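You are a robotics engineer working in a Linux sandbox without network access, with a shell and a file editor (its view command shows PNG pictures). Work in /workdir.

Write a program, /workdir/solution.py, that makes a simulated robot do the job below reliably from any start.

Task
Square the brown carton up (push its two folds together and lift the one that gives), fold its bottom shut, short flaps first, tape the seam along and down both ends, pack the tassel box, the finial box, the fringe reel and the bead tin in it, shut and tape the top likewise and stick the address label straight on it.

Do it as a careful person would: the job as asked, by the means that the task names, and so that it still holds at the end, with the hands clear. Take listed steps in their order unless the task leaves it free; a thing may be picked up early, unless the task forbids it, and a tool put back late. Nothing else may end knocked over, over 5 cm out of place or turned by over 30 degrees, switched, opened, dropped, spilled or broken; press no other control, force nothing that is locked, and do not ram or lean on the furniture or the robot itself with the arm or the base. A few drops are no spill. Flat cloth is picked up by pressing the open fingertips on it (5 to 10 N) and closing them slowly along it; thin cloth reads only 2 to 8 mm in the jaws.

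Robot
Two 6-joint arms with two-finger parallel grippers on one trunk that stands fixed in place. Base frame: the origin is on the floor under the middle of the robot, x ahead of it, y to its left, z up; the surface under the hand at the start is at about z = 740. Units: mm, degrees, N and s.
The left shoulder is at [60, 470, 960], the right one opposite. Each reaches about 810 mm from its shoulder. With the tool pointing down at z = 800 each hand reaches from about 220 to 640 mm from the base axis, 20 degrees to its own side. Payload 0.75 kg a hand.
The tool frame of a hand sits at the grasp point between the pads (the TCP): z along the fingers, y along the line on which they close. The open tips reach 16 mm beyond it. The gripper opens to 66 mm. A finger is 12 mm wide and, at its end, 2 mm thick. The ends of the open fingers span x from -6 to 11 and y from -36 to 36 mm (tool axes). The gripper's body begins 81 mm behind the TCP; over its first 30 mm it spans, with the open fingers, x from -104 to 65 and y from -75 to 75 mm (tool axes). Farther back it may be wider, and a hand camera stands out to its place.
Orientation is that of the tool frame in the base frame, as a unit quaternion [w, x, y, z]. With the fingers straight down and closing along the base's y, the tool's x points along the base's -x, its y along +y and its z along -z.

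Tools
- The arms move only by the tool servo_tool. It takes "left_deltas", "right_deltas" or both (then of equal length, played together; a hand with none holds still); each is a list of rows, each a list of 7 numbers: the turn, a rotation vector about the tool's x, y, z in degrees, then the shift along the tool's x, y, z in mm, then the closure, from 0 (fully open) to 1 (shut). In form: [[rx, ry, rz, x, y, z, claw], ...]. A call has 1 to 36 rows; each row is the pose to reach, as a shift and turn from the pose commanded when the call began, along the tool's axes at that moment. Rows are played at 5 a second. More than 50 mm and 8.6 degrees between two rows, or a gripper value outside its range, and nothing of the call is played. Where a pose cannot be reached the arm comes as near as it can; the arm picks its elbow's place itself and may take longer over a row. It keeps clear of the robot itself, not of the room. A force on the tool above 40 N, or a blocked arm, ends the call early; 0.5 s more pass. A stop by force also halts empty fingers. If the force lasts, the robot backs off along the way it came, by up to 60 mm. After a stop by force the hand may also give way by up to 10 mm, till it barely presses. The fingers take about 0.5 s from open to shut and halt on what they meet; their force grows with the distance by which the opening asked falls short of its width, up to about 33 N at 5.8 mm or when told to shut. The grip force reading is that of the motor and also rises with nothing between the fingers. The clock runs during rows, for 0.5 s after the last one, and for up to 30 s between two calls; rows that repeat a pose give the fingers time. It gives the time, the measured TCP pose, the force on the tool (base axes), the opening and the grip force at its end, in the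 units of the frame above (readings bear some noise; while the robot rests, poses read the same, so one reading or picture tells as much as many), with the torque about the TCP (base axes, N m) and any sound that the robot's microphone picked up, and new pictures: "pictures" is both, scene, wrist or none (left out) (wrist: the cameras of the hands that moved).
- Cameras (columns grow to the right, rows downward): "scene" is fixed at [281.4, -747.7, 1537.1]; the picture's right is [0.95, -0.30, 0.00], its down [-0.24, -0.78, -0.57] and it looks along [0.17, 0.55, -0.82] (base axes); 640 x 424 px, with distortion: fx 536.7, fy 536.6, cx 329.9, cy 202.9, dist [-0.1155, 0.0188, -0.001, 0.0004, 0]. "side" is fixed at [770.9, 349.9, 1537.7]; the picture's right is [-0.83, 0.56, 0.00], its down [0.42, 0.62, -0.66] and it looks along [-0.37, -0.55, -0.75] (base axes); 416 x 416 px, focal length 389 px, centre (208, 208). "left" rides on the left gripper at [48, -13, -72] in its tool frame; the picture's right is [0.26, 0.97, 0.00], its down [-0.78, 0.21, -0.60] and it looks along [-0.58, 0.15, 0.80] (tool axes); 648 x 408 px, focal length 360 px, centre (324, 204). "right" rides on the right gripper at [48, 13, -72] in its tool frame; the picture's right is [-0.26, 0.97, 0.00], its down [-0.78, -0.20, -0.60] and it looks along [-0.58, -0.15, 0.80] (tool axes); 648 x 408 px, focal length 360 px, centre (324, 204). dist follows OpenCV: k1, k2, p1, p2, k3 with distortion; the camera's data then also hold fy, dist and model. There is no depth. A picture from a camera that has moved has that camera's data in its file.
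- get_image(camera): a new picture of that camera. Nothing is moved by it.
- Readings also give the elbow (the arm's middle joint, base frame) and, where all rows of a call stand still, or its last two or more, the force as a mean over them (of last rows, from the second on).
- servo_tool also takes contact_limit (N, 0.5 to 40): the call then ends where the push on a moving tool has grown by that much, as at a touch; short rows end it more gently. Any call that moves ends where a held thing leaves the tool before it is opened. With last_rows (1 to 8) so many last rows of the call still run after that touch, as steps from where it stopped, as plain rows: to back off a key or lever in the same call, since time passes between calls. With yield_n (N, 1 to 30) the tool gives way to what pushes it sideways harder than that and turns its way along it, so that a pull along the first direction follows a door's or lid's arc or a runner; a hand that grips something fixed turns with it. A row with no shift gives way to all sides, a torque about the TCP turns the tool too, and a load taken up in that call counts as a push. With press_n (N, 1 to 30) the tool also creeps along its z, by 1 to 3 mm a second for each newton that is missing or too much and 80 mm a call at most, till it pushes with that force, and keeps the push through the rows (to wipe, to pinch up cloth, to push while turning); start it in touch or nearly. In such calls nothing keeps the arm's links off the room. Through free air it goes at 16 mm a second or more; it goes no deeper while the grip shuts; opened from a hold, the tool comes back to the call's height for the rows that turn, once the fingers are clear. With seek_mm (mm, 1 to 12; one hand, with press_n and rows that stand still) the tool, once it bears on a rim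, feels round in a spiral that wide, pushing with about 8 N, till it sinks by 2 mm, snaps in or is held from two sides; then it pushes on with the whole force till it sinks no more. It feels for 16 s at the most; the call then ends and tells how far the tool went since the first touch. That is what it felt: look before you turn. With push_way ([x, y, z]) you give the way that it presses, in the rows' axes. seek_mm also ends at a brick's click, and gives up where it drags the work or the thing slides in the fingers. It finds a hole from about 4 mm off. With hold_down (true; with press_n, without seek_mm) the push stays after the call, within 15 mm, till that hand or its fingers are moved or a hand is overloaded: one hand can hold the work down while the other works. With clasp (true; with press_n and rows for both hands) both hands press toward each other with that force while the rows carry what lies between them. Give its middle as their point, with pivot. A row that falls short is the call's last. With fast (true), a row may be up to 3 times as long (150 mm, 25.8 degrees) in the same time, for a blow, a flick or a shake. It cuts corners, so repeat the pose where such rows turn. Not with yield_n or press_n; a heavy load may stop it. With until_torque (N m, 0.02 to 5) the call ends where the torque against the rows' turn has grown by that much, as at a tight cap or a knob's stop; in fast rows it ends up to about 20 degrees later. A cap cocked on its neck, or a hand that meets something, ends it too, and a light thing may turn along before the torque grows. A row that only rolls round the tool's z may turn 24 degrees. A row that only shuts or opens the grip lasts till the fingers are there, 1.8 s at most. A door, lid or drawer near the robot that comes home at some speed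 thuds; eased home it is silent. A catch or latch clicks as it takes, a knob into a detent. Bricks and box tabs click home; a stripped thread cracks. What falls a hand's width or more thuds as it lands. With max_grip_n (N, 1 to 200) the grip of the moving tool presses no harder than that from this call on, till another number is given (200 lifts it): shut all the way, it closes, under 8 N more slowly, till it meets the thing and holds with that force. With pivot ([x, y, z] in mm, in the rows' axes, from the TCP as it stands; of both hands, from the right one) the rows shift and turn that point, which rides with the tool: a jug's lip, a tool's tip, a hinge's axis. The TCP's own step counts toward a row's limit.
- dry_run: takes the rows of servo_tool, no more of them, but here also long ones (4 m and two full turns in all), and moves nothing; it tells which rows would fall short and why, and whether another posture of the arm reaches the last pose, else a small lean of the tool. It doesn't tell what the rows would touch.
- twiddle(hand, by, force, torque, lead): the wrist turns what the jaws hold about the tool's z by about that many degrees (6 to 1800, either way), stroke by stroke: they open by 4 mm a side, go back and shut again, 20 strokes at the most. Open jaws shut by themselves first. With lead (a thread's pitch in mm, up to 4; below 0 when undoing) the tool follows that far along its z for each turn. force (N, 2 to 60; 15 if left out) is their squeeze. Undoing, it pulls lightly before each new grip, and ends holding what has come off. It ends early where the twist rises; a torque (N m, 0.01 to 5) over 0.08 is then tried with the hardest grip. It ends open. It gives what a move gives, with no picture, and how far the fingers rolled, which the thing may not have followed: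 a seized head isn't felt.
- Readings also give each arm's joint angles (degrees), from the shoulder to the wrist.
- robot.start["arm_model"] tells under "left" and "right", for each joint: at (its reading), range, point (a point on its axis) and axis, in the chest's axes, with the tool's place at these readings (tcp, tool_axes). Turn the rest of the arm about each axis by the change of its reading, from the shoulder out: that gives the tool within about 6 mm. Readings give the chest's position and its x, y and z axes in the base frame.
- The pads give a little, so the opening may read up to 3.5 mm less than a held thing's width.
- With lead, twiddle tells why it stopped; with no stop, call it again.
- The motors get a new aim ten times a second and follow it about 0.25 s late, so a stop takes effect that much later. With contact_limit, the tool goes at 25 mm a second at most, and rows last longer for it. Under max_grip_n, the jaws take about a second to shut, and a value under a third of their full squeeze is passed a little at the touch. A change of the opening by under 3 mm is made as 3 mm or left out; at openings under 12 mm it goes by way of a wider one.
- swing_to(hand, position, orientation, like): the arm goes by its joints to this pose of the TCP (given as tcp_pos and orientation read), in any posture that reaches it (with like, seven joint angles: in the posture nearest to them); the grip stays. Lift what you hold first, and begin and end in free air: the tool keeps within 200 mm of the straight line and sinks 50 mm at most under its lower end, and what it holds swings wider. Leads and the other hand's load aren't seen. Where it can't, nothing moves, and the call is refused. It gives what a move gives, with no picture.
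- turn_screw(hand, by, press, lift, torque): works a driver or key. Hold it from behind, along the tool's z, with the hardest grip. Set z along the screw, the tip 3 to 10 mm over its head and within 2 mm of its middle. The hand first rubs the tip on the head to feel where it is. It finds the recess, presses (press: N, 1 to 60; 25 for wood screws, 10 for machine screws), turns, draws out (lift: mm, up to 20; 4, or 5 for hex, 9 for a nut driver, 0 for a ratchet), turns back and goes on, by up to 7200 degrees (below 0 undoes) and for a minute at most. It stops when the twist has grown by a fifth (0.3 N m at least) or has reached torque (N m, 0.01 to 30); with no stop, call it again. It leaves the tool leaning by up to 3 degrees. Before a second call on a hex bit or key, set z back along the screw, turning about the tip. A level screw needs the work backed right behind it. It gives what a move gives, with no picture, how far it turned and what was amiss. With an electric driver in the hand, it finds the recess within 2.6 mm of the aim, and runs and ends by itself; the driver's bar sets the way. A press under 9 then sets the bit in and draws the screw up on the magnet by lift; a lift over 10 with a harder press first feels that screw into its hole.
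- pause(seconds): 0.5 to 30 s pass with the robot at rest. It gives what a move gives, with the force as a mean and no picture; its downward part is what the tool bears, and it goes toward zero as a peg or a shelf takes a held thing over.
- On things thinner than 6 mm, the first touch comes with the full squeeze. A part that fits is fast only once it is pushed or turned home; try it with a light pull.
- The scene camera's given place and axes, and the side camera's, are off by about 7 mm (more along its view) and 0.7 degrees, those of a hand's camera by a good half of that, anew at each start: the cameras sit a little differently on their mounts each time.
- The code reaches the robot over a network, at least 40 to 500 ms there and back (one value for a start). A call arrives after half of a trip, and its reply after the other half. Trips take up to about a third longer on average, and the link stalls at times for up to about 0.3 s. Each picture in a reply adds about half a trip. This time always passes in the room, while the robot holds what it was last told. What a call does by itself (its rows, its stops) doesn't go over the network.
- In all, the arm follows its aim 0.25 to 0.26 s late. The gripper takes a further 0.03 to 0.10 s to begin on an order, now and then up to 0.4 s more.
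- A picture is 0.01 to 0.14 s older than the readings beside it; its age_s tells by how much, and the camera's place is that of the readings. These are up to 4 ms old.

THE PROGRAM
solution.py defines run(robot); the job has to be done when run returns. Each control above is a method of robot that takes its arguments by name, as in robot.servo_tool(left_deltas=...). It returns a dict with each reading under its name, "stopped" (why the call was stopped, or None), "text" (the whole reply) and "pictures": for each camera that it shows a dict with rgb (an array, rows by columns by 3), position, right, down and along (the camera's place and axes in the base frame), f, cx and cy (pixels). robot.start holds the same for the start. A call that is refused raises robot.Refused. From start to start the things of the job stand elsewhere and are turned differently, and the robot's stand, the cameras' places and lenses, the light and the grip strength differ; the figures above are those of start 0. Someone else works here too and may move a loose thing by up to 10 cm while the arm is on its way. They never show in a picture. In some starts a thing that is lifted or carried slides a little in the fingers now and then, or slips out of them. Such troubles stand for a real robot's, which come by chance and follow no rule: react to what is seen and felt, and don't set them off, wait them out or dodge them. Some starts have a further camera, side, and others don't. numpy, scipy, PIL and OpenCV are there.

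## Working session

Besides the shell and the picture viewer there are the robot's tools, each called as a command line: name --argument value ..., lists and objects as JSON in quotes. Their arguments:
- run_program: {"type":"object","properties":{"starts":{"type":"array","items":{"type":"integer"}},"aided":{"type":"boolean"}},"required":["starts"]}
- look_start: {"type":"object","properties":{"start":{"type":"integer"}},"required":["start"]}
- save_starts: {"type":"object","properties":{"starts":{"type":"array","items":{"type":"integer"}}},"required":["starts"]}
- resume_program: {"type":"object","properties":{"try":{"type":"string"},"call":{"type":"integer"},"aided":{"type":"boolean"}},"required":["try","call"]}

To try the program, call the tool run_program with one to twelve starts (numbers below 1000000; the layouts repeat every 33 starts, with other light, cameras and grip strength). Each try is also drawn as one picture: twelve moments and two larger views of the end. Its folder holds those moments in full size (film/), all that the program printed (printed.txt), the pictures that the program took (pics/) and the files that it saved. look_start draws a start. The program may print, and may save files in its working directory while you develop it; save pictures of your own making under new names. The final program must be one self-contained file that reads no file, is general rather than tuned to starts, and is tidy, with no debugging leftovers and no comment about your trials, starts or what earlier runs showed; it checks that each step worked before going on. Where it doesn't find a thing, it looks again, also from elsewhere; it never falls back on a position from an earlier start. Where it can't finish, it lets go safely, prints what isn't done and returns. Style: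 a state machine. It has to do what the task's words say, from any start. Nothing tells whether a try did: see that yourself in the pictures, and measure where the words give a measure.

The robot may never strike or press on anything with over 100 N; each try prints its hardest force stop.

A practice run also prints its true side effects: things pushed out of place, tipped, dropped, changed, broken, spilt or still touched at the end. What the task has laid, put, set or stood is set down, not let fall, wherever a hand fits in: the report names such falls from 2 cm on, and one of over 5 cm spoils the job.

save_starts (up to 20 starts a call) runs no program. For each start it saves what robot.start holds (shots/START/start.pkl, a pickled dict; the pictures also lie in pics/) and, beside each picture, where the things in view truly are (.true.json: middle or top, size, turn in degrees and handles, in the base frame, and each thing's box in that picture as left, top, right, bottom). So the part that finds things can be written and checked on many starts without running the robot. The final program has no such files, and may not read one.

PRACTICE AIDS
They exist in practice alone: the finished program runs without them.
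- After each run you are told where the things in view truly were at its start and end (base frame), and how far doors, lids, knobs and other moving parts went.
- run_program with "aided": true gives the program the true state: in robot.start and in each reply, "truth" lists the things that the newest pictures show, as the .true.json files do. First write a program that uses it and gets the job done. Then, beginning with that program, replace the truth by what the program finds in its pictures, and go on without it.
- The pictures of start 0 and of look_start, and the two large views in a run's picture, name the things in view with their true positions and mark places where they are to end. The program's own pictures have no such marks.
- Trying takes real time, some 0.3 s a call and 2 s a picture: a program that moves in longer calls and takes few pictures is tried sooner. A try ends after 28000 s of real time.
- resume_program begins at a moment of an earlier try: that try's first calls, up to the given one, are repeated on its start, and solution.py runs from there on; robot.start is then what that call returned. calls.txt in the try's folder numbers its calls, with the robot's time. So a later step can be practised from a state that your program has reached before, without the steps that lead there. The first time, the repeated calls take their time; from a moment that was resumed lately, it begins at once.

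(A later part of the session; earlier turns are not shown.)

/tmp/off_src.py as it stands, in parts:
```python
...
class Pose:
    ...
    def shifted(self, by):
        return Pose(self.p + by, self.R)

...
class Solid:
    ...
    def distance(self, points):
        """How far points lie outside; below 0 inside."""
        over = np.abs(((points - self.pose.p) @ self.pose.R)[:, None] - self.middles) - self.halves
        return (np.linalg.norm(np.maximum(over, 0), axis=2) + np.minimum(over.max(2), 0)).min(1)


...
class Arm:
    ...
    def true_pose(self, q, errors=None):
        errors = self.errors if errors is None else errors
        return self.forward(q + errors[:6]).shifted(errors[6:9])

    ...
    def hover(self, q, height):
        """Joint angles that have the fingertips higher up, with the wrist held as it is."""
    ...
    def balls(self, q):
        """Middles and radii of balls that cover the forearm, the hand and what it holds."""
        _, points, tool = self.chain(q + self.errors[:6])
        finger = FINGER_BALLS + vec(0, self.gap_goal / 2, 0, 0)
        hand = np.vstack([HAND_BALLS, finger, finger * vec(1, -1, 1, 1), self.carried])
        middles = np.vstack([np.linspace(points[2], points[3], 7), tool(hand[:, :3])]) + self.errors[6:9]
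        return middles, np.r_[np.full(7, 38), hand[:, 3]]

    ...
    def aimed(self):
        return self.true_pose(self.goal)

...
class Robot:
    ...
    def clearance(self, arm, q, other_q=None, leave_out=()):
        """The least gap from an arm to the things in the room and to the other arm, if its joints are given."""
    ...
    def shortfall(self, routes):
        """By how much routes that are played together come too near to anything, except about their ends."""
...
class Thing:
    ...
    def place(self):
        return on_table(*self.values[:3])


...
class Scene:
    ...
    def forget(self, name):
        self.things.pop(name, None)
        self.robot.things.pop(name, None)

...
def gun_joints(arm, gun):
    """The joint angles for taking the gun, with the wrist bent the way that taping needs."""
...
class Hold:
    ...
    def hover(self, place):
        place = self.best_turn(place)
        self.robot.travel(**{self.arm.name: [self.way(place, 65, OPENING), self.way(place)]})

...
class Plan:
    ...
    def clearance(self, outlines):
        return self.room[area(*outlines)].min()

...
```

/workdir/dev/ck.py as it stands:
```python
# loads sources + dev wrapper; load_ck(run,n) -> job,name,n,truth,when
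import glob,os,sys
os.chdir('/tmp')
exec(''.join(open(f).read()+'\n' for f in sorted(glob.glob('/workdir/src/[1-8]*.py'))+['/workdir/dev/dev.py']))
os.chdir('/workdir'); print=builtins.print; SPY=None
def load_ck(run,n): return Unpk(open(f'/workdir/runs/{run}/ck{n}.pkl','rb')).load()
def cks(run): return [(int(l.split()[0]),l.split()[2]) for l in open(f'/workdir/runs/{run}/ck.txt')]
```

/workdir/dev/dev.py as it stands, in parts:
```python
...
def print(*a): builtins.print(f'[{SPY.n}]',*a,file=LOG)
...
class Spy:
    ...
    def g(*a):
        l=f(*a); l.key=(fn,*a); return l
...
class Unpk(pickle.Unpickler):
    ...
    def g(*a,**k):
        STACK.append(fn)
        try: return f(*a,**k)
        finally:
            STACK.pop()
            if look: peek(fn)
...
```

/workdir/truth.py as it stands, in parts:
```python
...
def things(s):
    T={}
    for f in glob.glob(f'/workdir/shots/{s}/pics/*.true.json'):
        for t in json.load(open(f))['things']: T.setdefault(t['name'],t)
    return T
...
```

```bash
cd /workdir && cat src/50_tape.py src/39_scene.py
```

```text
# ---------------------------------------------------------------- the tape gun
# The gun's frame, as it lies on its side: x to the nose, z up.

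ROLLER = vec(141.5, -50.5, 0)
ROLLER_RADIUS = 12.0
GUN_WEIGHT = 4.5
GUN_HEIGHT = 29.0  # of its frame over the table
WALL_PRESS, TOP_PRESS = {-1: 6.0, 1: 7.0}, 9.5  # N on the right end, the left end and the flaps
GUN_BALLS = np.array([(35, 10, 0, 56), (100, -25, 0, 36), (140, -50, 0, 26), (-90, -17, 0, 18), (-138, -17, 0, 18)])
HANDLE_HOLD, HANDLE_LEAN = (-39, -17, -17.5), 48.0  # so the hand's body bears on the handle if the nose droops
HANDLE_WIDTH, HANDLE_TOP = 22.0, 20.5  # the second is z of fingertips that rest on it
GUN_GRIP = tip_at(HANDLE_HOLD, aim(0, HANDLE_LEAN, 180))  # the hand's pose in the gun's frame
RIDING = 9.0  # mm by which the roller lags upward if an edge holds it up
WALL_RUN, LEG = LENGTH / 2 + CARD + ROLLER_RADIUS, -50.0  # x of the roller on an end wall, and z at the strip's ends


def gun_joints(arm, gun):
    """The joint angles for taking the gun, with the wrist bent the way that taping needs."""
    for twist in sorted(range(-12, 13, 2), key=abs):
        tracks = arm.postures([gun.shifted(GUN_HEIGHT * UP) @ tip_at(HANDLE_HOLD, aim(twist, HANDLE_LEAN, 180))])
        q = max((track[0] for track in tracks), key=lambda q: q[4])
        if q[4] > 15 and arm.room(q) > 2:
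            return q
    raise Trouble("the tape gun is out of reach")


def hover_over_gun(robot, gun):
    arm = robot.right
    q = gun_joints(arm, gun)
    robot.reach({"right": Way(arm.hover(q, 200), OPENING)})
    robot.go(arm, arm.hover(q, 130), arm.hover(q, 75), speed=120)
    return arm


def feel_handle(robot, gun):
    """Lowers the right fingertips onto the gun's handle; gives by how much it lies higher than it seems to."""
    arm = robot.right
    resting = arm.true_pose(gun_joints(arm, gun)).shifted((HANDLE_TOP - HANDLE_HOLD[2]) * UP)
    robot.go(arm, Way(resting.shifted(25 * UP), 14), speed=50)
    bearing = []
    for height in range(12, -16, -3):
        robot.move({"right": Way(resting.shifted(height * UP))}, {"rows": 1}, speed=30)
        bearing.append(arm.lag[2] + arm.force[2] / 3)
        if bearing[-1] > bearing[0] + 3.5:
            higher = arm.pose.p[2] - resting.p[2]
            robot.go(arm, resting.shifted(25 * UP), speed=50)
            robot.set_gap(arm, OPENING)
            return higher
    raise Trouble("the tape gun's handle is not to be felt")


def lower_to(robot, arm, pose):
    """Sinks to a pose in two steps, and makes up in the second for what the first fell short."""
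    robot.move({arm.name: Way(pose.shifted(8 * UP))}, {"rows": 1}, speed=50)
    robot.move({arm.name: Way(pose.shifted(-np.clip(arm.lag[2], -3, 3) * UP))}, {"rows": 1}, speed=30)


def take_gun(robot, gun):
    """Takes the gun from under the right hand."""
    arm = robot.right
    q = gun_joints(arm, gun)
    lower_to(robot, arm, arm.true_pose(q))
    robot.move({"right": Way(gap=20), "rows": 6}, {"right": Way(gap=0)}, {"rows": 4})
    if abs(arm.gap - HANDLE_WIDTH) > 5:
        let_go(robot, arm, OPENING)
        raise Trouble("the tape gun is not in the fingers")
    in_hand = GUN_GRIP.inverse()
    arm.held, arm.load, arm.point = HANDLE_WIDTH, (GUN_WEIGHT, in_hand((10, 0, 0))), in_hand(ROLLER)
    arm.carried = np.column_stack([in_hand(GUN_BALLS[:, :3]), GUN_BALLS[:, 3]])
    robot.go(arm, *(arm.hover(q, height) for height in (25, 60, 120, 250)), speed=120)


def roller_way(seam, grip, x, z, tilt, normal=0.0, press=0.0, pull=0.0, skew=0.0):
    """The roller's axis at x, z from the middle of the shut face, the handle `tilt` over the way it goes."""
    c, s = cos_sin(tilt)
    axes = rot_z(skew) @ np.array([[-c, -s, 0], [0, 0, 1], [-s, c, 0]])
    gun = Pose(vec(x, 0, z + CARD / 2) - axes @ ROLLER, axes)
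    c, s = cos_sin(normal)
    return Way(seam @ gun @ grip, push=seam.R @ (press * vec(c, 0, -s) + pull * vec(s, 0, c)))


def wall_tilts(arm, seam):
    """The gun's tilts at the upper edges of both end walls, as square to them as the arm reaches, or else None."""
    def reached(x, z, tilts):
        for tilt in tilts:
            if max(arm.room(track[0]) for track in arm.postures([roller_way(seam, GUN_GRIP, x, z, tilt).pose])) > 9:
                return tilt
        return None

    return reached(-WALL_RUN, 8, range(144, 131, -3)), reached(WALL_RUN + 10, -4, range(18, 31, 3))


def steady_way(seam, height, push=0.0, brace=0.0):
    """The left fingertips on the far long flap, out of the gun's way."""
    return Way(seam @ tip_at((75, -62, height + 7), aim(125, 48)), gap=20, push=seam.R @ vec(brace, 0, -push))


def tape_seam(robot, seam, rack, droop):
    """One strip: up the right end, along the seam and down the left end, where lifting the gun cuts it.

    Tells whether the tape was heard to unwind on each face, and not to tear between them. The roller has to lie flat,
    so it allows for the angle by which the end walls are racked and for that by which the gun may droop.
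    The gun twists in the fingers unless it pushes lengthwise, so it is turned in the air at each edge.
    """
    def roller(x, z, tilt, *push):
        return roller_way(seam, grip, x, z, tilt, *push, skew=rack * (abs(tilt - 84) > 30))

    def on_wall(side, z, tilt):
        return roller(side * (WALL_RUN - yielded[side]), z, tilt, 90 + 90 * side, WALL_PRESS[side])

    def follow(side):
        """The grip and the carton give way, which would take the push off the roller."""
        yielded[side] = np.clip(yielded[side] - side * right.lag @ along - 2, -3, 10)

    def gets_round_edge(z):
        """The roller meets the left end at z; if that is too high, it rides up on the wall's upper edge."""
        yielded[1] = 0
        robot.go(right, roller(146, z, last))
        robot.move({"right": roller(wall, z, last), "rows": 2},
                   {"right": on_wall(1, z, last), "left": steady_way(seam, 0, 22, 2), "rows": 5}, {"rows": 1}, speed=30)
        follow(1)
        robot.move({"right": on_wall(1, z, last), "rows": 2}, {"right": on_wall(1, z - 8, last + 1)}, speed=30)
        return right.lag[2] < RIDING

    left, right, along, yielded = robot.left, robot.right, seam.R[:, 0], {-1: 0, 1: 0}
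    grip = Pose(HANDLE_HOLD, rot_y(-droop)) @ Pose(-vec(*HANDLE_HOLD)) @ GUN_GRIP
    wall, top, (first, last) = WALL_RUN, ROLLER_RADIUS, wall_tilts(right, seam)
    low, end = min(first - 4, 132), max(last + 2, 28)
    robot.travel(right=[roller(-155, 70, 100), roller(-wall, LEG, low), roller(0, top, 80), roller(wall, LEG, end)])
    robot.go(right, roller(-162, 0, low - 10), roller(-150, LEG, low))
    holding, _ = left.pose((0, 0, TIP)), robot.sounds()
    robot.move({"right": roller(-wall, LEG, low)}, {"right": on_wall(-1, LEG, low), "rows": 4}, speed=30)
    follow(-1)
    robot.move({"right": on_wall(-1, LEG, low), "rows": 3},
               {"right": on_wall(-1, -34, low + (first - low) / 3)}, speed=30)
    begun = robot.sounds()[-1:] == ["rip"]
    robot.go(right, on_wall(-1, 0, first), speed=30)
    robot.go(right, roller(-126, 14, first, 0, 2.5), roller(-116, 26, first - 6), speed=30)
    seam = seam.shifted(along * 0.6 * np.clip((left.pose((0, 0, TIP)) - holding) @ along, -12, 12))
    robot.go(right, roller(-112, 27, 84), roller(-111, 23, 84))
    robot.move({"right": roller(-111, top, 84, 90, TOP_PRESS), "rows": 5}, {"rows": 2},
               {"right": roller(-10, top, 80, 90, TOP_PRESS, 0.5)}, speed=40)
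    longer = (seam.inverse() @ right.pose @ grip.inverse())(ROLLER)[2] - top - CARD / 2
    grip = grip.shifted(vec(-np.clip(longer, -6, 6), 0, 0))
    robot.go(left, hold_way(seam, 30, ASTRIDE), steady_way(seam, 30), steady_way(seam, 0), speed=100)
    robot.move({"left": steady_way(seam, 0, 22), "rows": 3}, {"right": roller(110, top, 78, 90, TOP_PRESS, 0.5)},
               {"right": roller(128, 9, 78, 90, 7, 0.5)}, {"right": roller(146, 6, 78)}, speed=40)
    under_edge = np.clip(longer, -6, 0) - 5
    if not gets_round_edge(under_edge):
        robot.go(right, roller(146, 6, last), speed=40)
        gets_round_edge(under_edge - 8)
    across = robot.sounds()
    follow(1)
    robot.go(right, on_wall(1, -34, end - (end - last) / 3), speed=30)
    down = robot.sounds()
    follow(1)
    robot.move({"right": on_wall(1, LEG, end)}, {"rows": 2}, speed=30)
    further, arrived = robot.sounds(), right.lag[2] < RIDING
    robot.move({"right": roller(148, LEG + 5, end + 4), "left": steady_way(seam, 0, 10), "rows": 3},
               {"right": roller(164, -20, 45)}, {"right": roller(162, 45, 55)}, {"right": roller(90, 110, 70)},
               {"right": roller(-20, 140, 85), "left": steady_way(seam, 80)}, speed=120)
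    return begun and arrived and across.count("rip") > 4 and "rip" in down + further and "snap" not in across + down


def return_gun(robot, gun):
    arm = robot.right
    q = gun_joints(arm, gun)
    robot.reach({"right": Way(arm.hover(q, 250))})
    robot.go(arm, *(arm.hover(q, height) for height in (120, 60, 25)), speed=120)
    lower_to(robot, arm, arm.true_pose(q))
    let_go(robot, arm, OPENING)
    robot.go(arm, *(arm.hover(q, height) for height in (25, 60, 120, 200)), speed=120)


def tape_share(shots, seam):
    """Of the spots along the seam and down its ends that face a camera, the share that are as red as tape."""
    def redness(shot, point, offsets):
        red, green, _ = np.median(shot.colours(shot.project(seam(vec(*point) + np.outer(offsets, (0, 1, 0))))), axis=0)
        return np.log((red + 0.01) / (green + 0.01))

    def shows(shot, point):
        strip = min(redness(shot, point, side * np.arange(3, 10)) for side in (-1, 1))
        return strip > redness(shot, point, np.r_[-58:-42, 42:58]) + 0.035

    spots = [((x, 0, CARD), UP) for x in range(-110, 111, 10)]
    spots += [((side * (LENGTH / 2 + CARD), 0, -down), vec(side, 0, 0)) for side in (-1, 1) for down in (15, 25, 35)]
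    votes = [[shows(shot, point) for shot in shots if unit(seam.inverse()(shot.camera().p) - point) @ normal > 0.28]
             for point, normal in spots]
    return sum(map(any, votes)) / max(sum(map(bool, votes)), 1)
class Scene:
    """The things as they were last seen; the robot keeps clear of them."""

    def __init__(self, robot):
        self.robot, self.things = robot, {}

    def __getitem__(self, name):
        return self.things[name]

    def note(self, name, thing):
        self.things[name] = thing
        self.robot.things[name] = Solid(thing.place, *map(thing.place.inverse(), thing.parts()))

    def forget(self, name):
        self.things.pop(name, None)
        self.robot.things.pop(name, None)

    def others(self, name):
        return [thing for other, thing in self.things.items() if other != name]

    def see(self, name, shots, looks=None):
        """Seeks a thing in these pictures, first where it should be; tells whether it is there."""
        expected = self[name].values[:3] if name in self.things else None
        thing = locate(shots, looks or [LOOKS[name]], self.others(name), expected)
        if thing:
            self.note(name, thing)
        return thing is not None

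    def search(self, name, looks=None):
        """Looks down on where a thing was last seen, then on one spot after another; gives the pictures."""
        hands = HANDS[::-1] if name == "tape gun" else HANDS
        spots = [(hand, spot) for hand in hands for spot in LOOKOUTS[hand]]
        if name in self.things:
            spots.insert(0, (hands[0], self[name].values[:2]))
        for hand, spot in spots:
            arm = self.robot.arms[hand]
            if not arm.busy:
                shots = look_from(self.robot, **{hand: overview(self.robot, arm, spot)})
                if self.see(name, shots, looks):
                    return shots
        raise Trouble(f"the {name} is nowhere to be seen")

    def confirm(self, names):
        """Looks whether these things still lie where they were seen, and seeks those that do not."""
        robot, shots = self.robot, []
        for name in names:
            if name in self.things and not any(shot.shows(self[name].place.p) for shot in shots):
                stand_by(robot, robot.right)
                shots += look_from(robot, left=overview(robot, robot.left, self[name].place.p))
            if not (shots and self.see(name, shots)):
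                self.search(name)

    def approach(self, name, go_near):
        """Gives a thing's place once a last look shows it where `go_near`, which gives the hand it used, has gone.

        If that look cannot make it out, two looks from afar will do.
        """
        if name not in self.things:
            self.search(name)
        looks = 0
        for _ in range(6):
            before = self[name].place
            sure = self.see(name, [snap(self.robot, go_near(before))]) or looks > 1
            if not sure:
                self.search(name)
            still = before.apart(self[name].place)[0] < 10 and abs(wrap(before.yaw - self[name].place.yaw, 180)) < 10
            if sure and still:
                return self[name].place
            looks = (looks + 1) * still
        raise Trouble(f"the {name} does not keep still")
```

```bash
cd /workdir && cat src/85_job.py
```

```text
# ---------------------------------------------------------------- the job

FOLD_PUSH = 17.0  # N at the first try
STARTED = 10.0  # degrees between the walls, from which a light push opens them further
SQUARED = 60.0  # degrees between the walls, from which the clasp does the rest
DROOPS = (2, 2, 4, 0)  # degrees of the gun in the fingers that each strip on a seam allows for
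TRIES = 4  # at a step
DRAGS = 6  # of the flat carton
MOST_TROUBLES = 12


class Job:
    """A state machine. A state acts, checks and names the next state; after a trouble it comes again."""

    def __init__(self, link):
        self.robot = Robot(link)
        self.scene = Scene(self.robot)
        self.table = self.plan = self.gun_home = self.gun_level = self.hold = self.picked_at = self.label_grip = None
        self.doubts = []  # the looks that the carton may have since it was handled
        self.shots = []  # the last pictures of it
        self.packed, self.gun_out = [], False
        self.tries = Counter()
        self.begin("bottom")

    def begin(self, end):
        self.end = end  # of the carton, which is to be closed next
        self.short, self.rests = 0, dict.fromkeys(HANDS, 0)  # the angles of its short flaps and of each hand's long one
        self.level = False  # the short flaps are taken to lie low enough for the long ones
        self.unbroken = False  # a strip of tape has been heard to run all the way

    def run(self):
        state, troubles = self.survey, 0
        try:
            while state:
                try:
                    state = state()
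                except Trouble as why:
                    print(f"{state.__name__}: {why}")
                    troubles += 1
                    if troubles > MOST_TROUBLES:
                        raise GiveUp("too much has gone wrong")
                    self.recover()
        except GiveUp as why:
            print(f"Not done: the job from the step '{state.__name__}' at the carton's {self.end} on ({why}).")
            self.withdraw()

    def attempt(self, step, most=TRIES):
        self.tries[step, self.end] += 1
        if self.tries[step, self.end] > most:
            raise GiveUp(f"cannot {step}")
        return self.tries[step, self.end]

    def recover(self):
        """Backs both hands out of whatever they were doing."""
        robot = self.robot
        for arm in robot.arms.values():
            if not arm.held and arm.gap > arm.gap_goal + 8:
                with suppress(Trouble):
                    let_go(robot, arm, OPENING)
        with suppress(Trouble):
            robot.move({name: Way(arm.pose @ Pose((0, 0, -20))) for name, arm in robot.arms.items()}, speed=60)
        for arm in robot.arms.values():
            with suppress(Trouble):
                rise = min(1000 - arm.pose.p[2], 200)
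                robot.go(arm, *(arm.hover(arm.goal, share * rise) for share in (0.3, 0.6, 1)), speed=100)
                robot.swing(arm, arm.read)

    def withdraw(self):
        """Puts down what is held and takes the hands away."""
        for _ in range(3):
            self.recover()
            with suppress(Trouble):
                if self.holding():
                    self.set_aside()
                if self.holding_gun():
                    self.lay_gun_down()
                break
        for arm in self.robot.arms.values():
            with suppress(Trouble):
                if not arm.held:
                    stand_by(self.robot, arm)

    # The carton

    def carton(self):
        """The carton; the free hands look at it anew if it has been handled."""
        if self.doubts:
            robot, middle = self.robot, np.vstack(self.scene["carton"].parts()).mean(0)
            free = [arm for arm in robot.arms.values() if not arm.busy]
            self.shots = []
            if len(free) == 1:
                self.shots += look_from(robot, **{free[0].name: carton_view(robot, free[0], middle, -50, 130, 420)})
            self.shots += look_from(robot, **{arm.name: carton_view(robot, arm, middle) for arm in free})
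            if not self.scene.see("carton", self.shots, self.doubts):
                self.shots = self.scene.search("carton", self.doubts)
            self.doubts = []
        return self.scene["carton"]

    def expect(self, place, *looks):
        self.scene.note("carton", Thing(looks[0], *place[:3]))
        self.doubts = list(looks)

    def standing(self, shut=False):
        """The standing carton's look, with the long flaps shut or at rest."""
        return standing_look(self.end, self.short, *((90, 90) if shut else self.rests.values()))

    def stance(self):
        carton = self.carton()
        return stance_of(carton.look.up, *carton.values[:4])

    def is_at(self, place, within):
        return (np.abs(self.carton().values[:3] - place) <= within).all()

    def is_shut(self):
        seam = seam_of(self.stance())
        shut = is_shut(self.shots[-1], seam)
        self.scene.see("carton", self.shots, [self.standing(shut)])
        return shut

    def bring_to(self, place, within=(14, 14, 6)):
        """Slides the standing carton to a place."""
        while not self.is_at(place, within):
            self.attempt("slide the carton", 10)
            look, start = self.carton().look, self.stance()
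            self.doubts = [look]
            slide_carton(self.robot, start, stance_of(self.end, *place))
            self.expect(place, look)

    # The goods

    def holding(self):
        return self.hold is not None and self.hold.arm.held > 0 and not self.holding_gun()

    def fetch(self, name):
        def hover(place):
            self.hold = hold_for(self.robot, name, place)
            stand_by(self.robot, self.robot.other(self.hold.arm))
            self.hold.hover(place)
            return self.hold.arm

        if not self.holding():
            self.picked_at = self.scene.approach(name, hover)
            self.hold.pick(self.picked_at)

    @contextmanager
    def carrying(self):
        """The good that is held is no thing on the table, unless it slips: then it is taken to lie under the hand."""
        name, look = self.hold.name, LOOKS[self.hold.name]
        self.scene.forget(name)
        try:
            yield
        except Slip:
            self.scene.note(name, Thing(look, *self.hold.arm.pose.p[:2], self.picked_at.yaw))
            raise

    def set_aside(self):
        """Puts the good that is held where the work leaves it alone, or back if that has not worked.

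        The right hand only hands it on.
        """
        hold = self.hold
        hold.tries += 1
        place = self.plan.parking(hold, self.picked_at.p, self.table) if hold.tries % 2 else self.picked_at
        with self.carrying():
            hold.put(place)
        self.scene.note(hold.name, Thing(LOOKS[hold.name], *place.p[:2], place.yaw))
        if hold.tries > 1:
            self.scene.confirm([name for name in GOODS if name not in self.packed])

    # The tape gun

    def holding_gun(self):
        return self.robot.right.held == HANDLE_WIDTH

    def fetch_gun(self):
        robot, scene = self.robot, self.scene
        gun = scene.approach("tape gun", lambda place: hover_over_gun(robot, place))
        self.gun_home, self.gun_out = self.gun_home or scene["tape gun"], True
        self.gun_level = feel_handle(robot, gun) * UP
        take_gun(robot, gun.shifted(self.gun_level))
        scene.forget("tape gun")

    def lay_gun_down(self):
        self.scene.forget("tape gun")
        return_gun(self.robot, self.gun_home.place.shifted(self.gun_level))
        self.scene.note("tape gun", self.gun_home)
        self.gun_out = False

    # The label

    def label_left_behind(self, shots):
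        feeder = self.scene["label"]
        label = locate(shots, [feeder.look], self.scene.others("label"), feeder.values)
        return label is not None and label.place.apart(feeder.place)[0] < 20

    # The states

    def survey(self):
        self.attempt("make out the things on the table", 2)
        robot, scene = self.robot, self.scene
        for arm in robot.arms.values():
            robot.swing(arm, arm.read)
        shots = look_round(robot)
        for name, thing in calibrate(shots, list(robot.arms.values())).items():
            scene.note(name, thing)
        for name in LOOKS:
            if name not in scene.things:
                scene.search(name)
        self.table = table_in(shots, scene.things.values())
        return self.make_room

    def make_room(self):
        """Sets aside the goods that are in the way."""
        self.carton()
        self.plan = plan = Plan(self.scene)
        plan.choose_opening()
        if not self.holding() and not plan.in_the_way():
            self.scene.confirm(GOODS)
        names = [name for name in plan.in_the_way() if self.tries[f"set the {name} aside", self.end] < TRIES]
        if not self.holding() and not names:
            return self.draw_near
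        name = self.hold.name if self.holding() else names[0]
        self.attempt(f"set the {name} aside", 2 * TRIES)
        self.fetch(name)
        self.set_aside()
        return self.make_room

    def draw_near(self):
        """Draws the flat carton to where both hands can open it."""
        if self.doubts:
            return self.make_room
        carton, plan = self.carton(), self.plan
        if not plan.drag or self.tries["drag the carton", self.end] == DRAGS:
            return self.square_up
        self.attempt("drag the carton", DRAGS)
        self.doubts = [carton.look]
        self.expect(drag_carton(self.robot, carton.values[:3], plan.drag), lying_look(FLAT, 1))
        return self.draw_near

    def square_up(self):
        carton = self.carton()
        wall = carton.values[3]
        if wall > SQUARED:
            return self.stand_up
        if wall < STARTED:
            tries = self.attempt("make the folds give", 6)
            self.doubts = looks = [lying_look(angle, 8) for angle in (20, 4)]
            start_folds(self.robot, carton.place, max(wall, FLAT), min(FOLD_PUSH + 4 * (tries - 1), 32))
        else:
            self.attempt("square the carton up")
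            self.doubts = looks = [lying_look(angle, 10) for angle in (74, 45, 20)]
            square_carton(self.robot, carton.place, wall)
        self.expect(carton.values, *looks)
        return self.square_up

    def stand_up(self):
        """The clasp also makes the carton truly square."""
        carton = self.carton()
        slant = abs(carton.values[3] - 90)
        if carton.look.up == "bottom" and slant < 10 and self.is_at(STANDING_PLACE, (25, 25, 12)):
            return self.fold_short
        if carton.look.up == "side" and carton.values[3] < SQUARED:
            return self.square_up
        self.attempt("stand the carton on its top", 6)
        start = self.stance()
        self.doubts = looks = [self.standing(), lying_look(74, 10)]
        wide = 25 + 55 * np.tan(np.radians(slant))
        turn_carton(self.robot, start, stance_of("bottom", *STANDING_PLACE), (0, 180), (20, -15), wide)
        self.expect(STANDING_PLACE, *looks)
        return self.stand_up

    def fold_short(self):
        tries = self.attempt("fold the short flaps", 5)
        limp = self.end == "bottom" and not self.short
        if not limp:
            self.bring_to(STANDING_PLACE if self.end == "bottom" else PACKING_PLACE, (25, 25, 12))
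        elif abs(self.carton().values[3] - 90) > 10 or not self.is_at(STANDING_PLACE, (25, 25, 12)):
            return self.stand_up
        place, seam = self.carton().values[:3], seam_of(self.stance())
        self.doubts = [self.standing(), *[standing_look("bottom", 0, 0, 0, 115)] * limp]
        if fold_short_flaps(self.robot, seam, limp, (0, -5, 5)[(tries - 1) % 3]):
            self.doubts[0] = standing_look(self.end, 90, 0, 0)
            if self.is_at(place, (25, 25, 12)):
                self.short, self.level = 90, True
                return self.fold_long
        return self.fold_short

    def fold_long(self):
        if not self.level and not any(self.rests.values()):
            return self.fold_short
        self.attempt("fold the long flaps", 6)
        if self.doubts:
            self.doubts = [self.standing()]
        self.bring_to(self.plan.closing, (9, 9, 4))
        place, seam = self.carton().values[:3], seam_of(self.stance())
        self.doubts, self.level = [self.standing()], False
        fold_long_flaps(self.robot, seam, self.rests)
        self.expect(place + FOLD_DRIFT, self.standing(shut=True), self.standing())
        return self.tape

    def tape(self):
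        """The left hand holds the long flaps down till the tape does."""
        if not self.robot.left.busy:
            return self.put_gun_back
        self.attempt("get at the seam", 7)
        if not self.is_shut():
            raise Trouble("the long flaps are not shut")
        seam, rack = seam_of(self.stance()), np.clip(0.8 * (90 - self.carton().values[3]), -3, 3)
        if None in wall_tilts(self.robot.right, seam):
            raise Trouble("the seam is out of the gun's reach")
        self.doubts = [self.standing(shut=True), self.standing()]
        self.fetch_gun()
        droop = DROOPS[self.attempt("tape the seam", len(DROOPS)) - 1]
        self.unbroken |= tape_seam(self.robot, seam, rack, droop)
        return self.put_gun_back

    def put_gun_back(self):
        if self.gun_out:
            self.attempt("put the tape gun back", 6)
            stand_by(self.robot, self.robot.left)
            if not self.holding_gun():
                self.fetch_gun()
            self.lay_gun_down()
        self.doubts = [self.standing(shut=True), self.standing()]
        return self.check_tape

    def check_tape(self):
        """The strip has to show all the way; unless it was also heard to run unbroken, more of them are laid."""
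        if not self.is_shut():
            return self.fold_long
        robot, seam, strips = self.robot, seam_of(self.stance()), self.tries["tape the seam", self.end]
        end_view = carton_view(robot, robot.right, seam((-60, 0, 0)), 90, 280, 220)
        share = tape_share(self.shots + look_from(robot, right=end_view), seam)
        whole = share == 1 and (self.unbroken or strips > 2)
        if whole or strips >= len(DROOPS):
            if not whole:
                print(f"Not done: the tape on the carton's {self.end} is not whole.")
            return self.turn_over if self.end == "bottom" else self.peel_label
        self.bring_to(self.plan.closing + FOLD_DRIFT, (12, 12, 4))
        hold_down(robot, seam_of(self.stance()))
        self.doubts = [self.standing(shut=True)]
        return self.tape

    def turn_over(self):
        """The carton's outline is much the same whichever side is up, so the tape has to tell."""
        def tape_seen(look):
            fits = self.scene.see("carton", self.shots, [look])
            return fits and tape_share(self.shots, pose_of(self.stance()) @ BOTTOM_SEAM)

        place = self.plan.turning
        looks = [standing_look("top", 0, 0, 0), lying_look(90, 2, 90), self.standing(shut=True)]
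        if self.doubts:
            self.carton()
            self.scene.see("carton", self.shots, [max(looks, key=lambda look: min(tape_seen(look), 0.5))])
        if self.carton().look.up == "top":
            self.begin("top")
            return self.pack
        self.attempt("turn the carton over")
        if self.carton().look.up == "bottom":
            self.bring_to(place, (20, 20, 6))
        start, self.doubts = self.stance(), looks
        turn_carton(self.robot, start, stance_of("top", *place), range(-30, 31, 10), (0, 25))
        self.expect(place, *looks)
        return self.turn_over

    def pack(self):
        for name in GOODS:
            if name not in self.packed:
                self.attempt(f"pack the {name}", 5)
                if self.holding() and not self.is_at(PACKING_PLACE, (15, 15, 8)):
                    self.set_aside()
                self.bring_to(PACKING_PLACE, (15, 15, 8))
                stance = self.stance()
                self.fetch(name)
                if not self.hold.fit_to_stow:
                    self.set_aside()
                    return self.pack
                self.doubts = [self.standing()]
                self.hold.tries += 1
                with self.carrying():
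                    stow(self.robot, name, stance, (0, 8, -6)[(self.hold.tries - 1) % 3])
                self.packed.append(name)
                return self.pack
        return self.fold_short

    def peel_label(self):
        robot, scene, self.hold = self.robot, self.scene, None
        spot = seam_of(self.stance()) @ LABEL_SPOT
        label = scene.approach("label", lambda place: hover_over_label(robot, place)).shifted(LABEL[2] * UP)
        self.label_grip, before, ease = label_grip(robot, label, spot)
        aside = self.plan.closing - (0, 50, 0)
        crowded = ease < 9 and self.carton().values[1] > aside[1] + 20
        if crowded and self.plan.clearance(zones_at(aside, *CLOSING_ZONES)) > 5:
            self.bring_to(aside)
            return self.peel_label
        self.attempt("peel the label off")
        take_label(robot, label, self.label_grip, before)
        return self.lay_label

    def lay_label(self):
        self.attempt("stick the label on")
        spot = seam_of(self.stance()) @ LABEL_SPOT
        shot, held = show_label(self.robot, spot, self.label_grip)
        if not held and self.label_left_behind([shot]):
            self.robot.left.empty()
            return self.peel_label
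        self.doubts = [self.standing(shut=True)]
        stick_label(self.robot, spot, self.label_grip)
        return self.check_label

    def check_label(self):
        robot, spot = self.robot, seam_of(self.stance()) @ LABEL_SPOT
        self.attempt("find the label")
        looks, expected = [sheet_look(spot.p[2])], (*spot.p[:2], spot.yaw)
        label = locate(self.shots, looks, (), expected)
        label = label or locate(look_from(robot, left=overview(robot, robot.left, spot.p)), looks, (), expected)
        if label and np.linalg.norm(label.values[:2] - spot.p[:2]) < 60:
            askew = abs(wrap(label.values[2] - spot.yaw, 90))
            print("The job is done." if askew < 5 else f"Not done: the label is {askew:.0f} degrees askew.")
            return self.withdraw
        if self.label_left_behind(look_from(robot, left=overview(robot, robot.left, self.scene["label"].values))):
            return self.peel_label
        raise GiveUp("the label is neither on the carton nor on its feeder")


def run(robot):
    Job(robot).run()
```

```bash
cd /workdir && cat > /tmp/b.py <<'EOF'
exec(open('/workdir/dev/ck.py').read())
np.set_printoptions(precision=1,suppress=True,linewidth=200)
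for n in (304,339,344):
    job,name,n,truth,when=load_ck('087_start129',n)
    r=job.robot; arm=r.right
    print(n,name,'held',arm.held,'goal',arm.goal,'pose',arm.aimed.p,'left',r.left.aimed.p, r.left.goal,'things',list(r.things), 'level',job.gun_level, 'home',job.gun_home.values)
    if n==304: continue
    job.scene.forget('tape gun')
    q=gun_joints(arm,job.gun_home.place.shifted(job.gun_level)); end=arm.hover(q,250)
    print(' q',q,'end',end, arm.true_pose(end).p)
    route=r.route(arm,end); print(' shortfall',r.shortfall({'right':route}))
    for a in route: print('   ',a,arm.true_pose(a).p)
    track=np.vstack([np.linspace(a,b,8+24*(i==2)) for i,(a,b) in enumerate(zip(route,route[1:]))])
    for qq in track[::3]:
        m,rad=arm.balls(qq); g={k:(s.distance(m)-rad).min() for k,s in r.things.items()}; k=min(g,key=g.get)
        print('     ',qq,arm.true_pose(qq).p,k,round(g[k]),round(r.clearance(arm,qq,r.left.goal)))
EOF
python3 /tmp/b.py; grep -n "" runs/087_start129/log.txt | sed -n '/^[0-9]*:.*29[0-9] /,$p' | cut -c1-230 | head -70
```

```text
304 put_gun_back held 0.0 goal [  -5.3  -21.6  164.5 -164.9   47.8   -0.2] pose [ 377.7 -527.8  995.4] left [339.2 -91.7 985.9] [ 67.7  28.2  77.1 -26.   30.3  37.7] things ['table', 'platform', 'leaflet', 'carton', 'label', 'tape gun'] level [-0.  -0.  -2.8] home [ 443.1 -527.9  -15.3]
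339 put_gun_back held 22.0 goal [-38.8 -28.4 166.  138.8  49.7   4.3] pose [ 344.9 -563.7 1005.3] left [ 327.   384.2 1036.4] [ 17.3 -24.3 119.7   1.1  69.8  -3.9] things ['table', 'platform', 'leaflet', 'carton', 'label'] level [-0.  -0.  -2.8] home [ 443.1 -527.9  -15.3]
 q [  -7.6   29.   152.9 -169.9   51.5    0.5] end [  -7.6  -18.9  163.6 -169.9   51.5    0.5] [ 385.5 -530.4 1000.1]
 shortfall 87.49134736918609
    [-38.8 -28.4 166.  138.8  49.7   4.3] [ 344.9 -563.7 1005.3]
    [-38.8 -40.4 159.7 138.8  49.7   4.3] [ 344.9 -563.7 1109.3]
    [-38.8 -43.6 148.2 138.8  49.7   4.3] [ 345.7 -564.3 1214.2]
    [  -7.6  -34.8  147.6 -169.9   51.5    0.5] [ 387.  -530.5 1212.8]
    [  -7.6  -30.6  158.2 -169.9   51.5    0.5] [ 385.7 -530.4 1106.1]
    [  -7.6  -18.9  163.6 -169.9   51.5    0.5] [ 385.5 -530.4 1000.1]
      [-38.8 -28.4 166.  138.8  49.7   4.3] [ 344.9 -563.7 1005.3] platform 86 86
      [-38.8 -33.5 163.3 138.8  49.7   4.3] [ 348.4 -566.4 1049. ] platform 120 120
      [-38.8 -38.7 160.6 138.8  49.7   4.3] [ 346.7 -565.1 1094.1] platform 156 156
      [-38.8 -40.8 158.1 138.8  49.7   4.3] [ 346.4 -564.9 1124. ] platform 181 181
      [-38.8 -42.2 153.1 138.8  49.7   4.3] [ 348.2 -566.2 1168.9] platform 221 221
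      [-38.8 -43.6 148.2 138.8  49.7   4.3] [ 345.7 -564.3 1214.2] platform 261 261
      [-36.8 -43.1 148.2 118.9  49.8   4.1] [ 360.3 -523.8 1172.4] platform 256 256
      [-33.8 -42.2 148.1  89.   50.    3.7] [ 356.6 -484.1 1096.6] carton 194 194
      [-30.7 -41.4 148.1  59.1  50.2   3.3] [ 328.5 -478.5 1022.9] carton 89 89
      [-27.7 -40.5 148.   29.3  50.3   2.9] [ 289.4 -508.1  969.8] platform 42 42
      [-24.7 -39.6 148.   -0.6  50.5   2.6] [ 255.6 -562.9  950.5] platform -15 -15
      [-21.7 -38.8 147.9 -30.5  50.7   2.2] [ 240.6 -624.5  969.1] platform -57 -57
      [-18.6 -37.9 147.8 -60.3  50.9   1.8] [ 250.8 -671.4 1019.7] platform 99 99
      [-15.6 -37.1 147.8 -90.2  51.    1.5] [ 283.4 -685.5 1087.7] platform 198 198
      [ -12.6  -36.2  147.7 -120.1   51.2    1.1] [ 327.6 -657.4 1154. ] platform 243 243
      [  -9.6  -35.4  147.7 -150.    51.4    0.7] [ 368.6 -590.2 1200.1] platform 255 255
      [  -7.6  -34.8  147.6 -169.9   51.5    0.5] [ 387.  -530.5 1212.8] platform 254 254
      [  -7.6  -33.   152.2 -169.9   51.5    0.5] [ 390.  -530.9 1166.6] platform 225 225
      [  -7.6  -31.2  156.7 -169.9   51.5    0.5] [ 387.7 -530.6 1121. ] platform 186 186
      [  -7.6  -28.9  159.  -169.9   51.5    0.5] [ 387.7 -530.6 1090.7] platform 163 163
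      [  -7.6  -23.9  161.3 -169.9   51.5    0.5] [ 389.6 -530.8 1044.8] platform 130 130
      [  -7.6  -18.9  163.6 -169.9   51.5    0.5] [ 385.5 -530.4 1000.1] platform 98 98
344 put_gun_back held 22.0 goal [-45.3 -34.7 168.4 129.1  50.9  12.2] pose [ 324.7 -561.1 1009.6] left [ 322.2  386.  1056.3] [ 17.3 -25.6 116.9   1.   73.8  -3.9] things ['table', 'platform', 'leaflet', 'carton', 'label'] level [-0.  -0.  -2.8] home [ 443.1 -527.9  -15.3]
 q [  -7.6   29.   152.9 -169.9   51.5    0.5] end [  -7.6  -18.9  163.6 -169.9   51.5    0.5] [ 385.5 -530.4 1000.1]
 shortfall 90.28183696608443
    [-45.3 -34.7 168.4 129.1  50.9  12.2] [ 324.7 -561.1 1009.6]
    [-45.3 -46.4 161.4 129.1  50.9  12.2] [ 324.7 -561.1 1111.6]
    [-45.3 -48.8 149.2 129.1  50.9  12.2] [ 325.3 -561.7 1214.6]
    [  -7.6  -34.8  147.6 -169.9   51.5    0.5] [ 387.  -530.5 1212.8]
    [  -7.6  -30.6  158.2 -169.9   51.5    0.5] [ 385.7 -530.4 1106.1]
    [  -7.6  -18.9  163.6 -169.9   51.5    0.5] [ 385.5 -530.4 1000.1]
      [-45.3 -34.7 168.4 129.1  50.9  12.2] [ 324.7 -561.1 1009.6] platform 84 84
      [-45.3 -39.7 165.4 129.1  50.9  12.2] [ 327.9 -564.3 1052.4] platform 118 118
      [-45.3 -44.7 162.4 129.1  50.9  12.2] [ 326.3 -562.7 1096.7] platform 155 155
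      [-45.3 -46.8 159.6 129.1  50.9  12.2] [ 326.  -562.4 1126.1] platform 180 180
      [-45.3 -47.8 154.4 129.1  50.9  12.2] [ 327.5 -563.8 1170.2] platform 220 220
      [-45.3 -48.8 149.2 129.1  50.9  12.2] [ 325.3 -561.7 1214.6] platform 261 261
      [-42.9 -47.9 149.1 109.8  50.9  11.4] [ 341.1 -529.3 1167.4] platform 252 252
      [-39.2 -46.5 149.   80.9  51.   10.3] [ 338.2 -500.1 1088.9] carton 192 192
      [-35.6 -45.2 148.8  51.9  51.1   9.2] [ 310.4 -501.4 1017.8] carton 81 81
      [-31.9 -43.8 148.7  23.   51.1   8. ] [ 271.9 -533.   970.6] platform 29 29
      [-28.3 -42.5 148.5  -5.9  51.2   6.9] [ 239.2 -585.5  957.7] platform -28 -28
      [-24.6 -41.1 148.4 -34.9  51.2   5.8] [ 226.2 -642.   980.9] platform -40 -40
      [-21.  -39.8 148.2 -63.8  51.3   4.6] [ 239.  -682.9 1032.7] platform 118 118
      [-17.3 -38.4 148.1 -92.7  51.3   3.5] [ 274.7 -691.6 1098.6] platform 203 203
      [ -13.6  -37.1  147.9 -121.7   51.4    2.4] [ 322.4 -660.  1160.7] platform 246 246
      [ -10.   -35.7  147.7 -150.6   51.5    1.2] [ 366.6 -590.9 1202.4] platform 256 256
      [  -7.6  -34.8  147.6 -169.9   51.5    0.5] [ 387.  -530.5 1212.8] platform 254 254
      [  -7.6  -33.   152.2 -169.9   51.5    0.5] [ 390.  -530.9 1166.6] platform 225 225
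      [  -7.6  -31.2  156.7 -169.9   51.5    0.5] [ 387.7 -530.6 1121. ] platform 186 186
      [  -7.6  -28.9  159.  -169.9   51.5    0.5] [ 387.7 -530.6 1090.7] platform 163 163
      [  -7.6  -23.9  161.3 -169.9   51.5    0.5] [ 389.6 -530.8 1044.8] platform 130 130
      [  -7.6  -18.9  163.6 -169.9   51.5    0.5] [ 385.5 -530.4 1000.1] platform 98 98
```

```bash
cd /workdir && cat src/38_survey.py src/35_things.py; head -30 src/10_geometry.py; ls runs/087_start137 | head -20; grep -n "Shot\|def snap" dev/dev.py
```

```text
# ---------------------------------------------------------------- looking round

SURVEY = (  # for the left and the right camera: its place, the spot on the table that it looks at, its roll
    (((280, 230, 1300), (390, 0), 120), ((450, -510, 1300), (430, -400), -120)),
    (((280, 240, 1260), (370, 180), 90), ((330, -250, 1300), (510, -170), -120)),
    (((400, 20, 1010), (490, -110), 90), ((500, -380, 1180), (390, -110), -120)),
    (((490, 160, 1020), (410, -10), 120), ((390, -370, 1040), (490, -310), -150)),
    (((250, 320, 1000), (470, -100), -150), ((490, -200, 1010), (440, -120), 30)),
    (((350, 50, 1050), (450, 90), -120), ((270, -620, 1010), (400, -180), -120)),
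    (((440, 340, 990), (450, -120), 150), ((250, -140, 990), (450, -230), 60)))
LOOKOUTS = {"left": ((330, 290), (540, 230), (340, 60), (540, 20), (400, -130)),
            "right": ((540, -640), (420, -520), (520, -330), (400, -130))}  # spots that are searched from above


def snap(robot, arm):
    other = robot.other(arm)
    return Shot(arm, robot.link.get_image(camera=arm.name)["pictures"][arm.name], other.balls(other.read))


def look_from(robot, **poses):
    robot.travel(**{name: [Way(pose, OPENING)] for name, pose in poses.items()})
    return [snap(robot, robot.arms[name]) for name in poses]


def stand_by(robot, arm):
    """Takes a hand out of the other one's way, unless it is high up on its own side."""
    _, y, z = arm.aimed.p
    if -arm.side * y < 280 or z < 950:
        robot.travel(**{arm.name: [Way(tip_at((340, -380 * arm.side, 1000), aim(20 * arm.side, 15)), OPENING)]})


def look_round(robot):
    """Pictures from many postures, taken well over whatever stands on the table."""
    robot.things["unseen"] = Solid(Pose(TABLE * UP), block((500, 0, 40), (800, 1800, 90)))
    shots = []
    for pair in SURVEY:
        shots += look_from(robot, **{name: view(robot.arms[name], eye, (*target, TABLE), roll)
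                                     for name, (eye, target, roll) in zip(HANDS, pair)})
    del robot.things["unseen"]
    return shots


def best_view(robot, arm, eye, target):
    """Of the hand's poses with the camera at the eye, the one that suits the arm."""
    def worth(pose):
        q = arm.best_track([pose])[0]
        return min(arm.room(q), q[4] - 10, robot.clearance(arm, q) / 2, 20) - np.abs(q - arm.goal).max() / 30

    return max((view(arm, eye, target, roll) for roll in range(-180, 180, 30)), key=worth)


def overview(robot, arm, spot, height=480):
    """The hand's pose for a look down on a spot (x, y) of the table."""
    target = vec(*spot[:2], TABLE)
    back = (arm.shoulder - target) * (1, 1, 0)
    return best_view(robot, arm, target + unit(back) * max(np.linalg.norm(back) - 430, 60) + height * UP, target)


def carton_view(robot, arm, middle, ahead=-40, aside=360, up=340):
    """The hand's pose for a look at the carton from its own side."""
    return best_view(robot, arm, middle + (ahead, -aside * arm.side, up), middle)


def fit_errors(shots, arms, rolls):
    """Fits the arms' errors from these ones of their forearms' rolls on; gives how well it went, and the carton."""
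    for arm, roll in zip(arms, rolls):
        arm.errors[:] = 0
        arm.errors[3] = roll
    spotted = {name: spot(shots[:4], LOOKS[name], count=1)[0]
               for name in ("carton", "label", "tassel box", "fringe reel")}
    things = [thing for name, (score, thing) in spotted.items() if name == "carton" or score > 0.45]
    fit(shots[:4], things, (48, 32), arms)
    for count in range(4, len(shots) + 1, 2):
        fit(shots[:count], things, (24, 12), arms)
    return agreement(fit(shots, things[:1], (6,), arms, things))[1], things[0]


def calibrate(shots, arms):
    """Finds the errors of the arms' readings: those with which all pictures agree on where the things lie."""
    shares = {}
    for rolls in product((0, 7, -7), repeat=2):
        shares[rolls], carton = fit_errors(shots, arms, rolls)
        if shares[rolls] > 0.85:
            break
    else:
        share, carton = fit_errors(shots, arms, max(shares, key=shares.get))
        if share < 0.6:
            raise Trouble("the pictures do not agree on a flat carton")
    seen = {"carton": carton}
    for name in [name for name in LOOKS if name not in seen]:
        thing = locate([shot for shot in shots if shot.camera().R[2, 2] < -0.75], [LOOKS[name]], list(seen.values()))
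        if thing:
            seen[name] = thing
    fit(shots, list(seen.values()), (6, 4, 4), arms)
    return seen
# ---------------------------------------------------------------- the things of the job
# The carton's frame: origin amid the walls, x to the left wall, y to the back wall, z to the top.
# Any other thing's frame: origin amid its foot, x along its length, z up.

LENGTH, WIDTH, CARD, FLAP, SLOT = 240.0, 170.0, 3.5, 85.0, 3.0  # inside measures; the card's thickness
LONG_HINGE, SHORT_HINGE = 51.0, 47.0  # from the walls' middle
STANDING = {"bottom": 876.0, "top": 792.5}  # the height of the walls' middle with that end up
FLAT = 2.0  # degrees between the walls of the flat carton
FLAT_LENGTH = LENGTH + WIDTH
GOODS = {"tassel box": (90, 48, 30), "finial box": (75, 45, 35), "fringe reel": (54, 54, 38), "bead tin": (54, 54, 34)}
LABEL = (114.5, 76.5, 75.0)  # the third is its height on the feeder; its x runs from the free end onto the feeder


def carton_parts(carton, wall=90.0, top=(0, 0, 0, 0), bottom=(0, 0, 0, 0)):
    """Walls and flaps, going round from the front over the left; a flap's angle is 0 in line with its wall."""
    parts = []
    for i, way in enumerate((0, 180 - wall, 180, -wall)):
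        length, depth, hinge = (WIDTH, LENGTH, SHORT_HINGE) if i % 2 else (LENGTH, WIDTH, LONG_HINGE)
        inward = heading((180 - wall, 180, -wall, 0)[i])
        side = carton @ Pose(-depth / 2 * inward, rot_z(way)) @ Pose((0, -CARD / 2, 0))
        parts.append(side(block((0, 0, 0), (length, CARD, 2 * hinge))))
        for sign, angle in ((1, top[i]), (-1, bottom[i])):
            flap = side @ Pose((0, 0, sign * hinge), rot_x(-sign * angle))
            parts.append(flap(block((0, 0, sign * FLAP / 2), (length - 2 * SLOT, CARD, FLAP))))
    return parts


def pose_of(stance):
    """A stance is x, y, z, yaw and the roll about the carton's length."""
    return Pose(stance[:3], rot_z(stance[3]) @ rot_x(stance[4]))


def stance_of(up, x, y, yaw, wall=90.0):
    """That of the carton with an end up, or its side: then x, y is the middle of the wall that it lies on."""
    if up in STANDING:
        return vec(x, y, STANDING[up], yaw, 180 * (up == "bottom"))
    c, s = cos_sin(wall)
    return vec(*on_table(x, y, yaw)((-c * WIDTH / 2, 0, CARD + s * WIDTH / 2)), yaw, 90)


def lying_look(wall, spread, bottom=0):
    def shape(x, y, yaw, wall):
        return carton_parts(pose_of(stance_of("side", x, y, yaw, wall)), wall, bottom=[bottom] * 4)

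    c, s = cos_sin(wall)
    marks = [block((-c * WIDTH / 2, -bottom / 2, 5), (LENGTH + c * WIDTH, 268 - bottom, 10 + s * WIDTH))]
    return Look(shape, marks, "tan", range(45, 136, 3), [(wall, spread)], up="side")


def standing_look(end, short, far, near, wall=90):
    """The carton with that end up, and its short flaps and each long one there at about these angles."""
    def shape(x, y, yaw, wall, *flaps):
        return carton_parts(Pose((x, y, STANDING[end]), rot_z(yaw)), wall, flaps, [90 * (end == "top")] * 4)

    marks = [block((0, 0, STANDING[end] - TABLE), (LENGTH, WIDTH, 1))]
    angles = [(wall, 6), (far, 6), (short, 4), (near, 6), (short, 4)]
    return Look(shape, marks, "tan", range(70, 161, 6), angles, up=end)


def sheet_look(height):
    """The label alone, level at a height."""
    sheet = LABEL_SHEET + (height - TABLE) * UP
    return Look(rigid(sheet), [sheet], "white", range(0, 180, 5), ground="not white")


def good_look(name, tint):
    length, width, height = size = GOODS[name]
    part = (block if length > width else drum)((0, 0, height / 2), size)
    if tint == "white":
        part = drum((0, 0, height), (length - 3, width - 3, 0.1))
    return Look(rigid(part), [part], tint, range(0, 180, 10 if length > width else 180))


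GUN_HANDLE = np.vstack([block((-91.3, -17, 29), size) for size in ((122.5, 22, 26), (122.5, 16, 32))])
GUN_PARTS = (drum((35.5, 10.5, 29), (108, 108, 49)), GUN_HANDLE, drum((140.5, -49.5, 29), (23.5, 23.5, 52)),
             block((-10, -4, 2), (76, 62, 4)), block((102, -22, 27), (70, 56, 54)))
LABEL_SHEET = block((0, 0, 0), (*LABEL[:2], 0.1))
FEEDER_PARTS = (LABEL_SHEET + LABEL[2] * UP, block((26, 0, LABEL[2] / 2), (118, 120, LABEL[2] - 1)))
LOOKS = {"carton": lying_look(FLAT, 0.3),
         "label": Look(rigid(*FEEDER_PARTS), FEEDER_PARTS[:1], "white", range(-85, 91, 5), ground="not white", loose=1),
         "tape gun": Look(rigid(*GUN_PARTS), [drum((35.5, 10.5, 29), (72, 72, 50)), GUN_HANDLE],
                          "red", range(-90, 91, 5), loose=2),
         "tassel box": good_look("tassel box", "purple"), "fringe reel": good_look("fringe reel", "tan"),
         "finial box": good_look("finial box", "pale"), "bead tin": good_look("bead tin", "white")}
"""Sets a flat carton up, tapes its bottom, packs four goods in it, tapes its top and labels it.

The hands' cameras find the things and the errors of the arms' readings. The joints are soft, so a hand pushes by
being sent as far beyond its goal as the joints will give. `Job`, at the end, is the state machine.
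Units are mm, degrees and N, in the base frame unless another one is named.
"""

import re
from collections import Counter
from contextlib import contextmanager, suppress
from itertools import product

import cv2
import numpy as np
from numpy.lib.stride_tricks import sliding_window_view
from scipy.ndimage import map_coordinates
from scipy.optimize import least_squares
from scipy.spatial.transform import Rotation

# ---------------------------------------------------------------- geometry

TABLE = 740.0
HANDS = ("left", "right")
UP = np.array([0.0, 0.0, 1.0])


def vec(*values):
    return np.array(values, float)


calls.txt
ck.txt
ck0.pkl
ck46.pkl
ck92.pkl
film
film.png
log.txt
moves.pkl
pics
printed.txt
solution.py
truth0.pkl
44:        if isinstance(o,Shot): return ('none',)
76:def snap(robot,arm):
```

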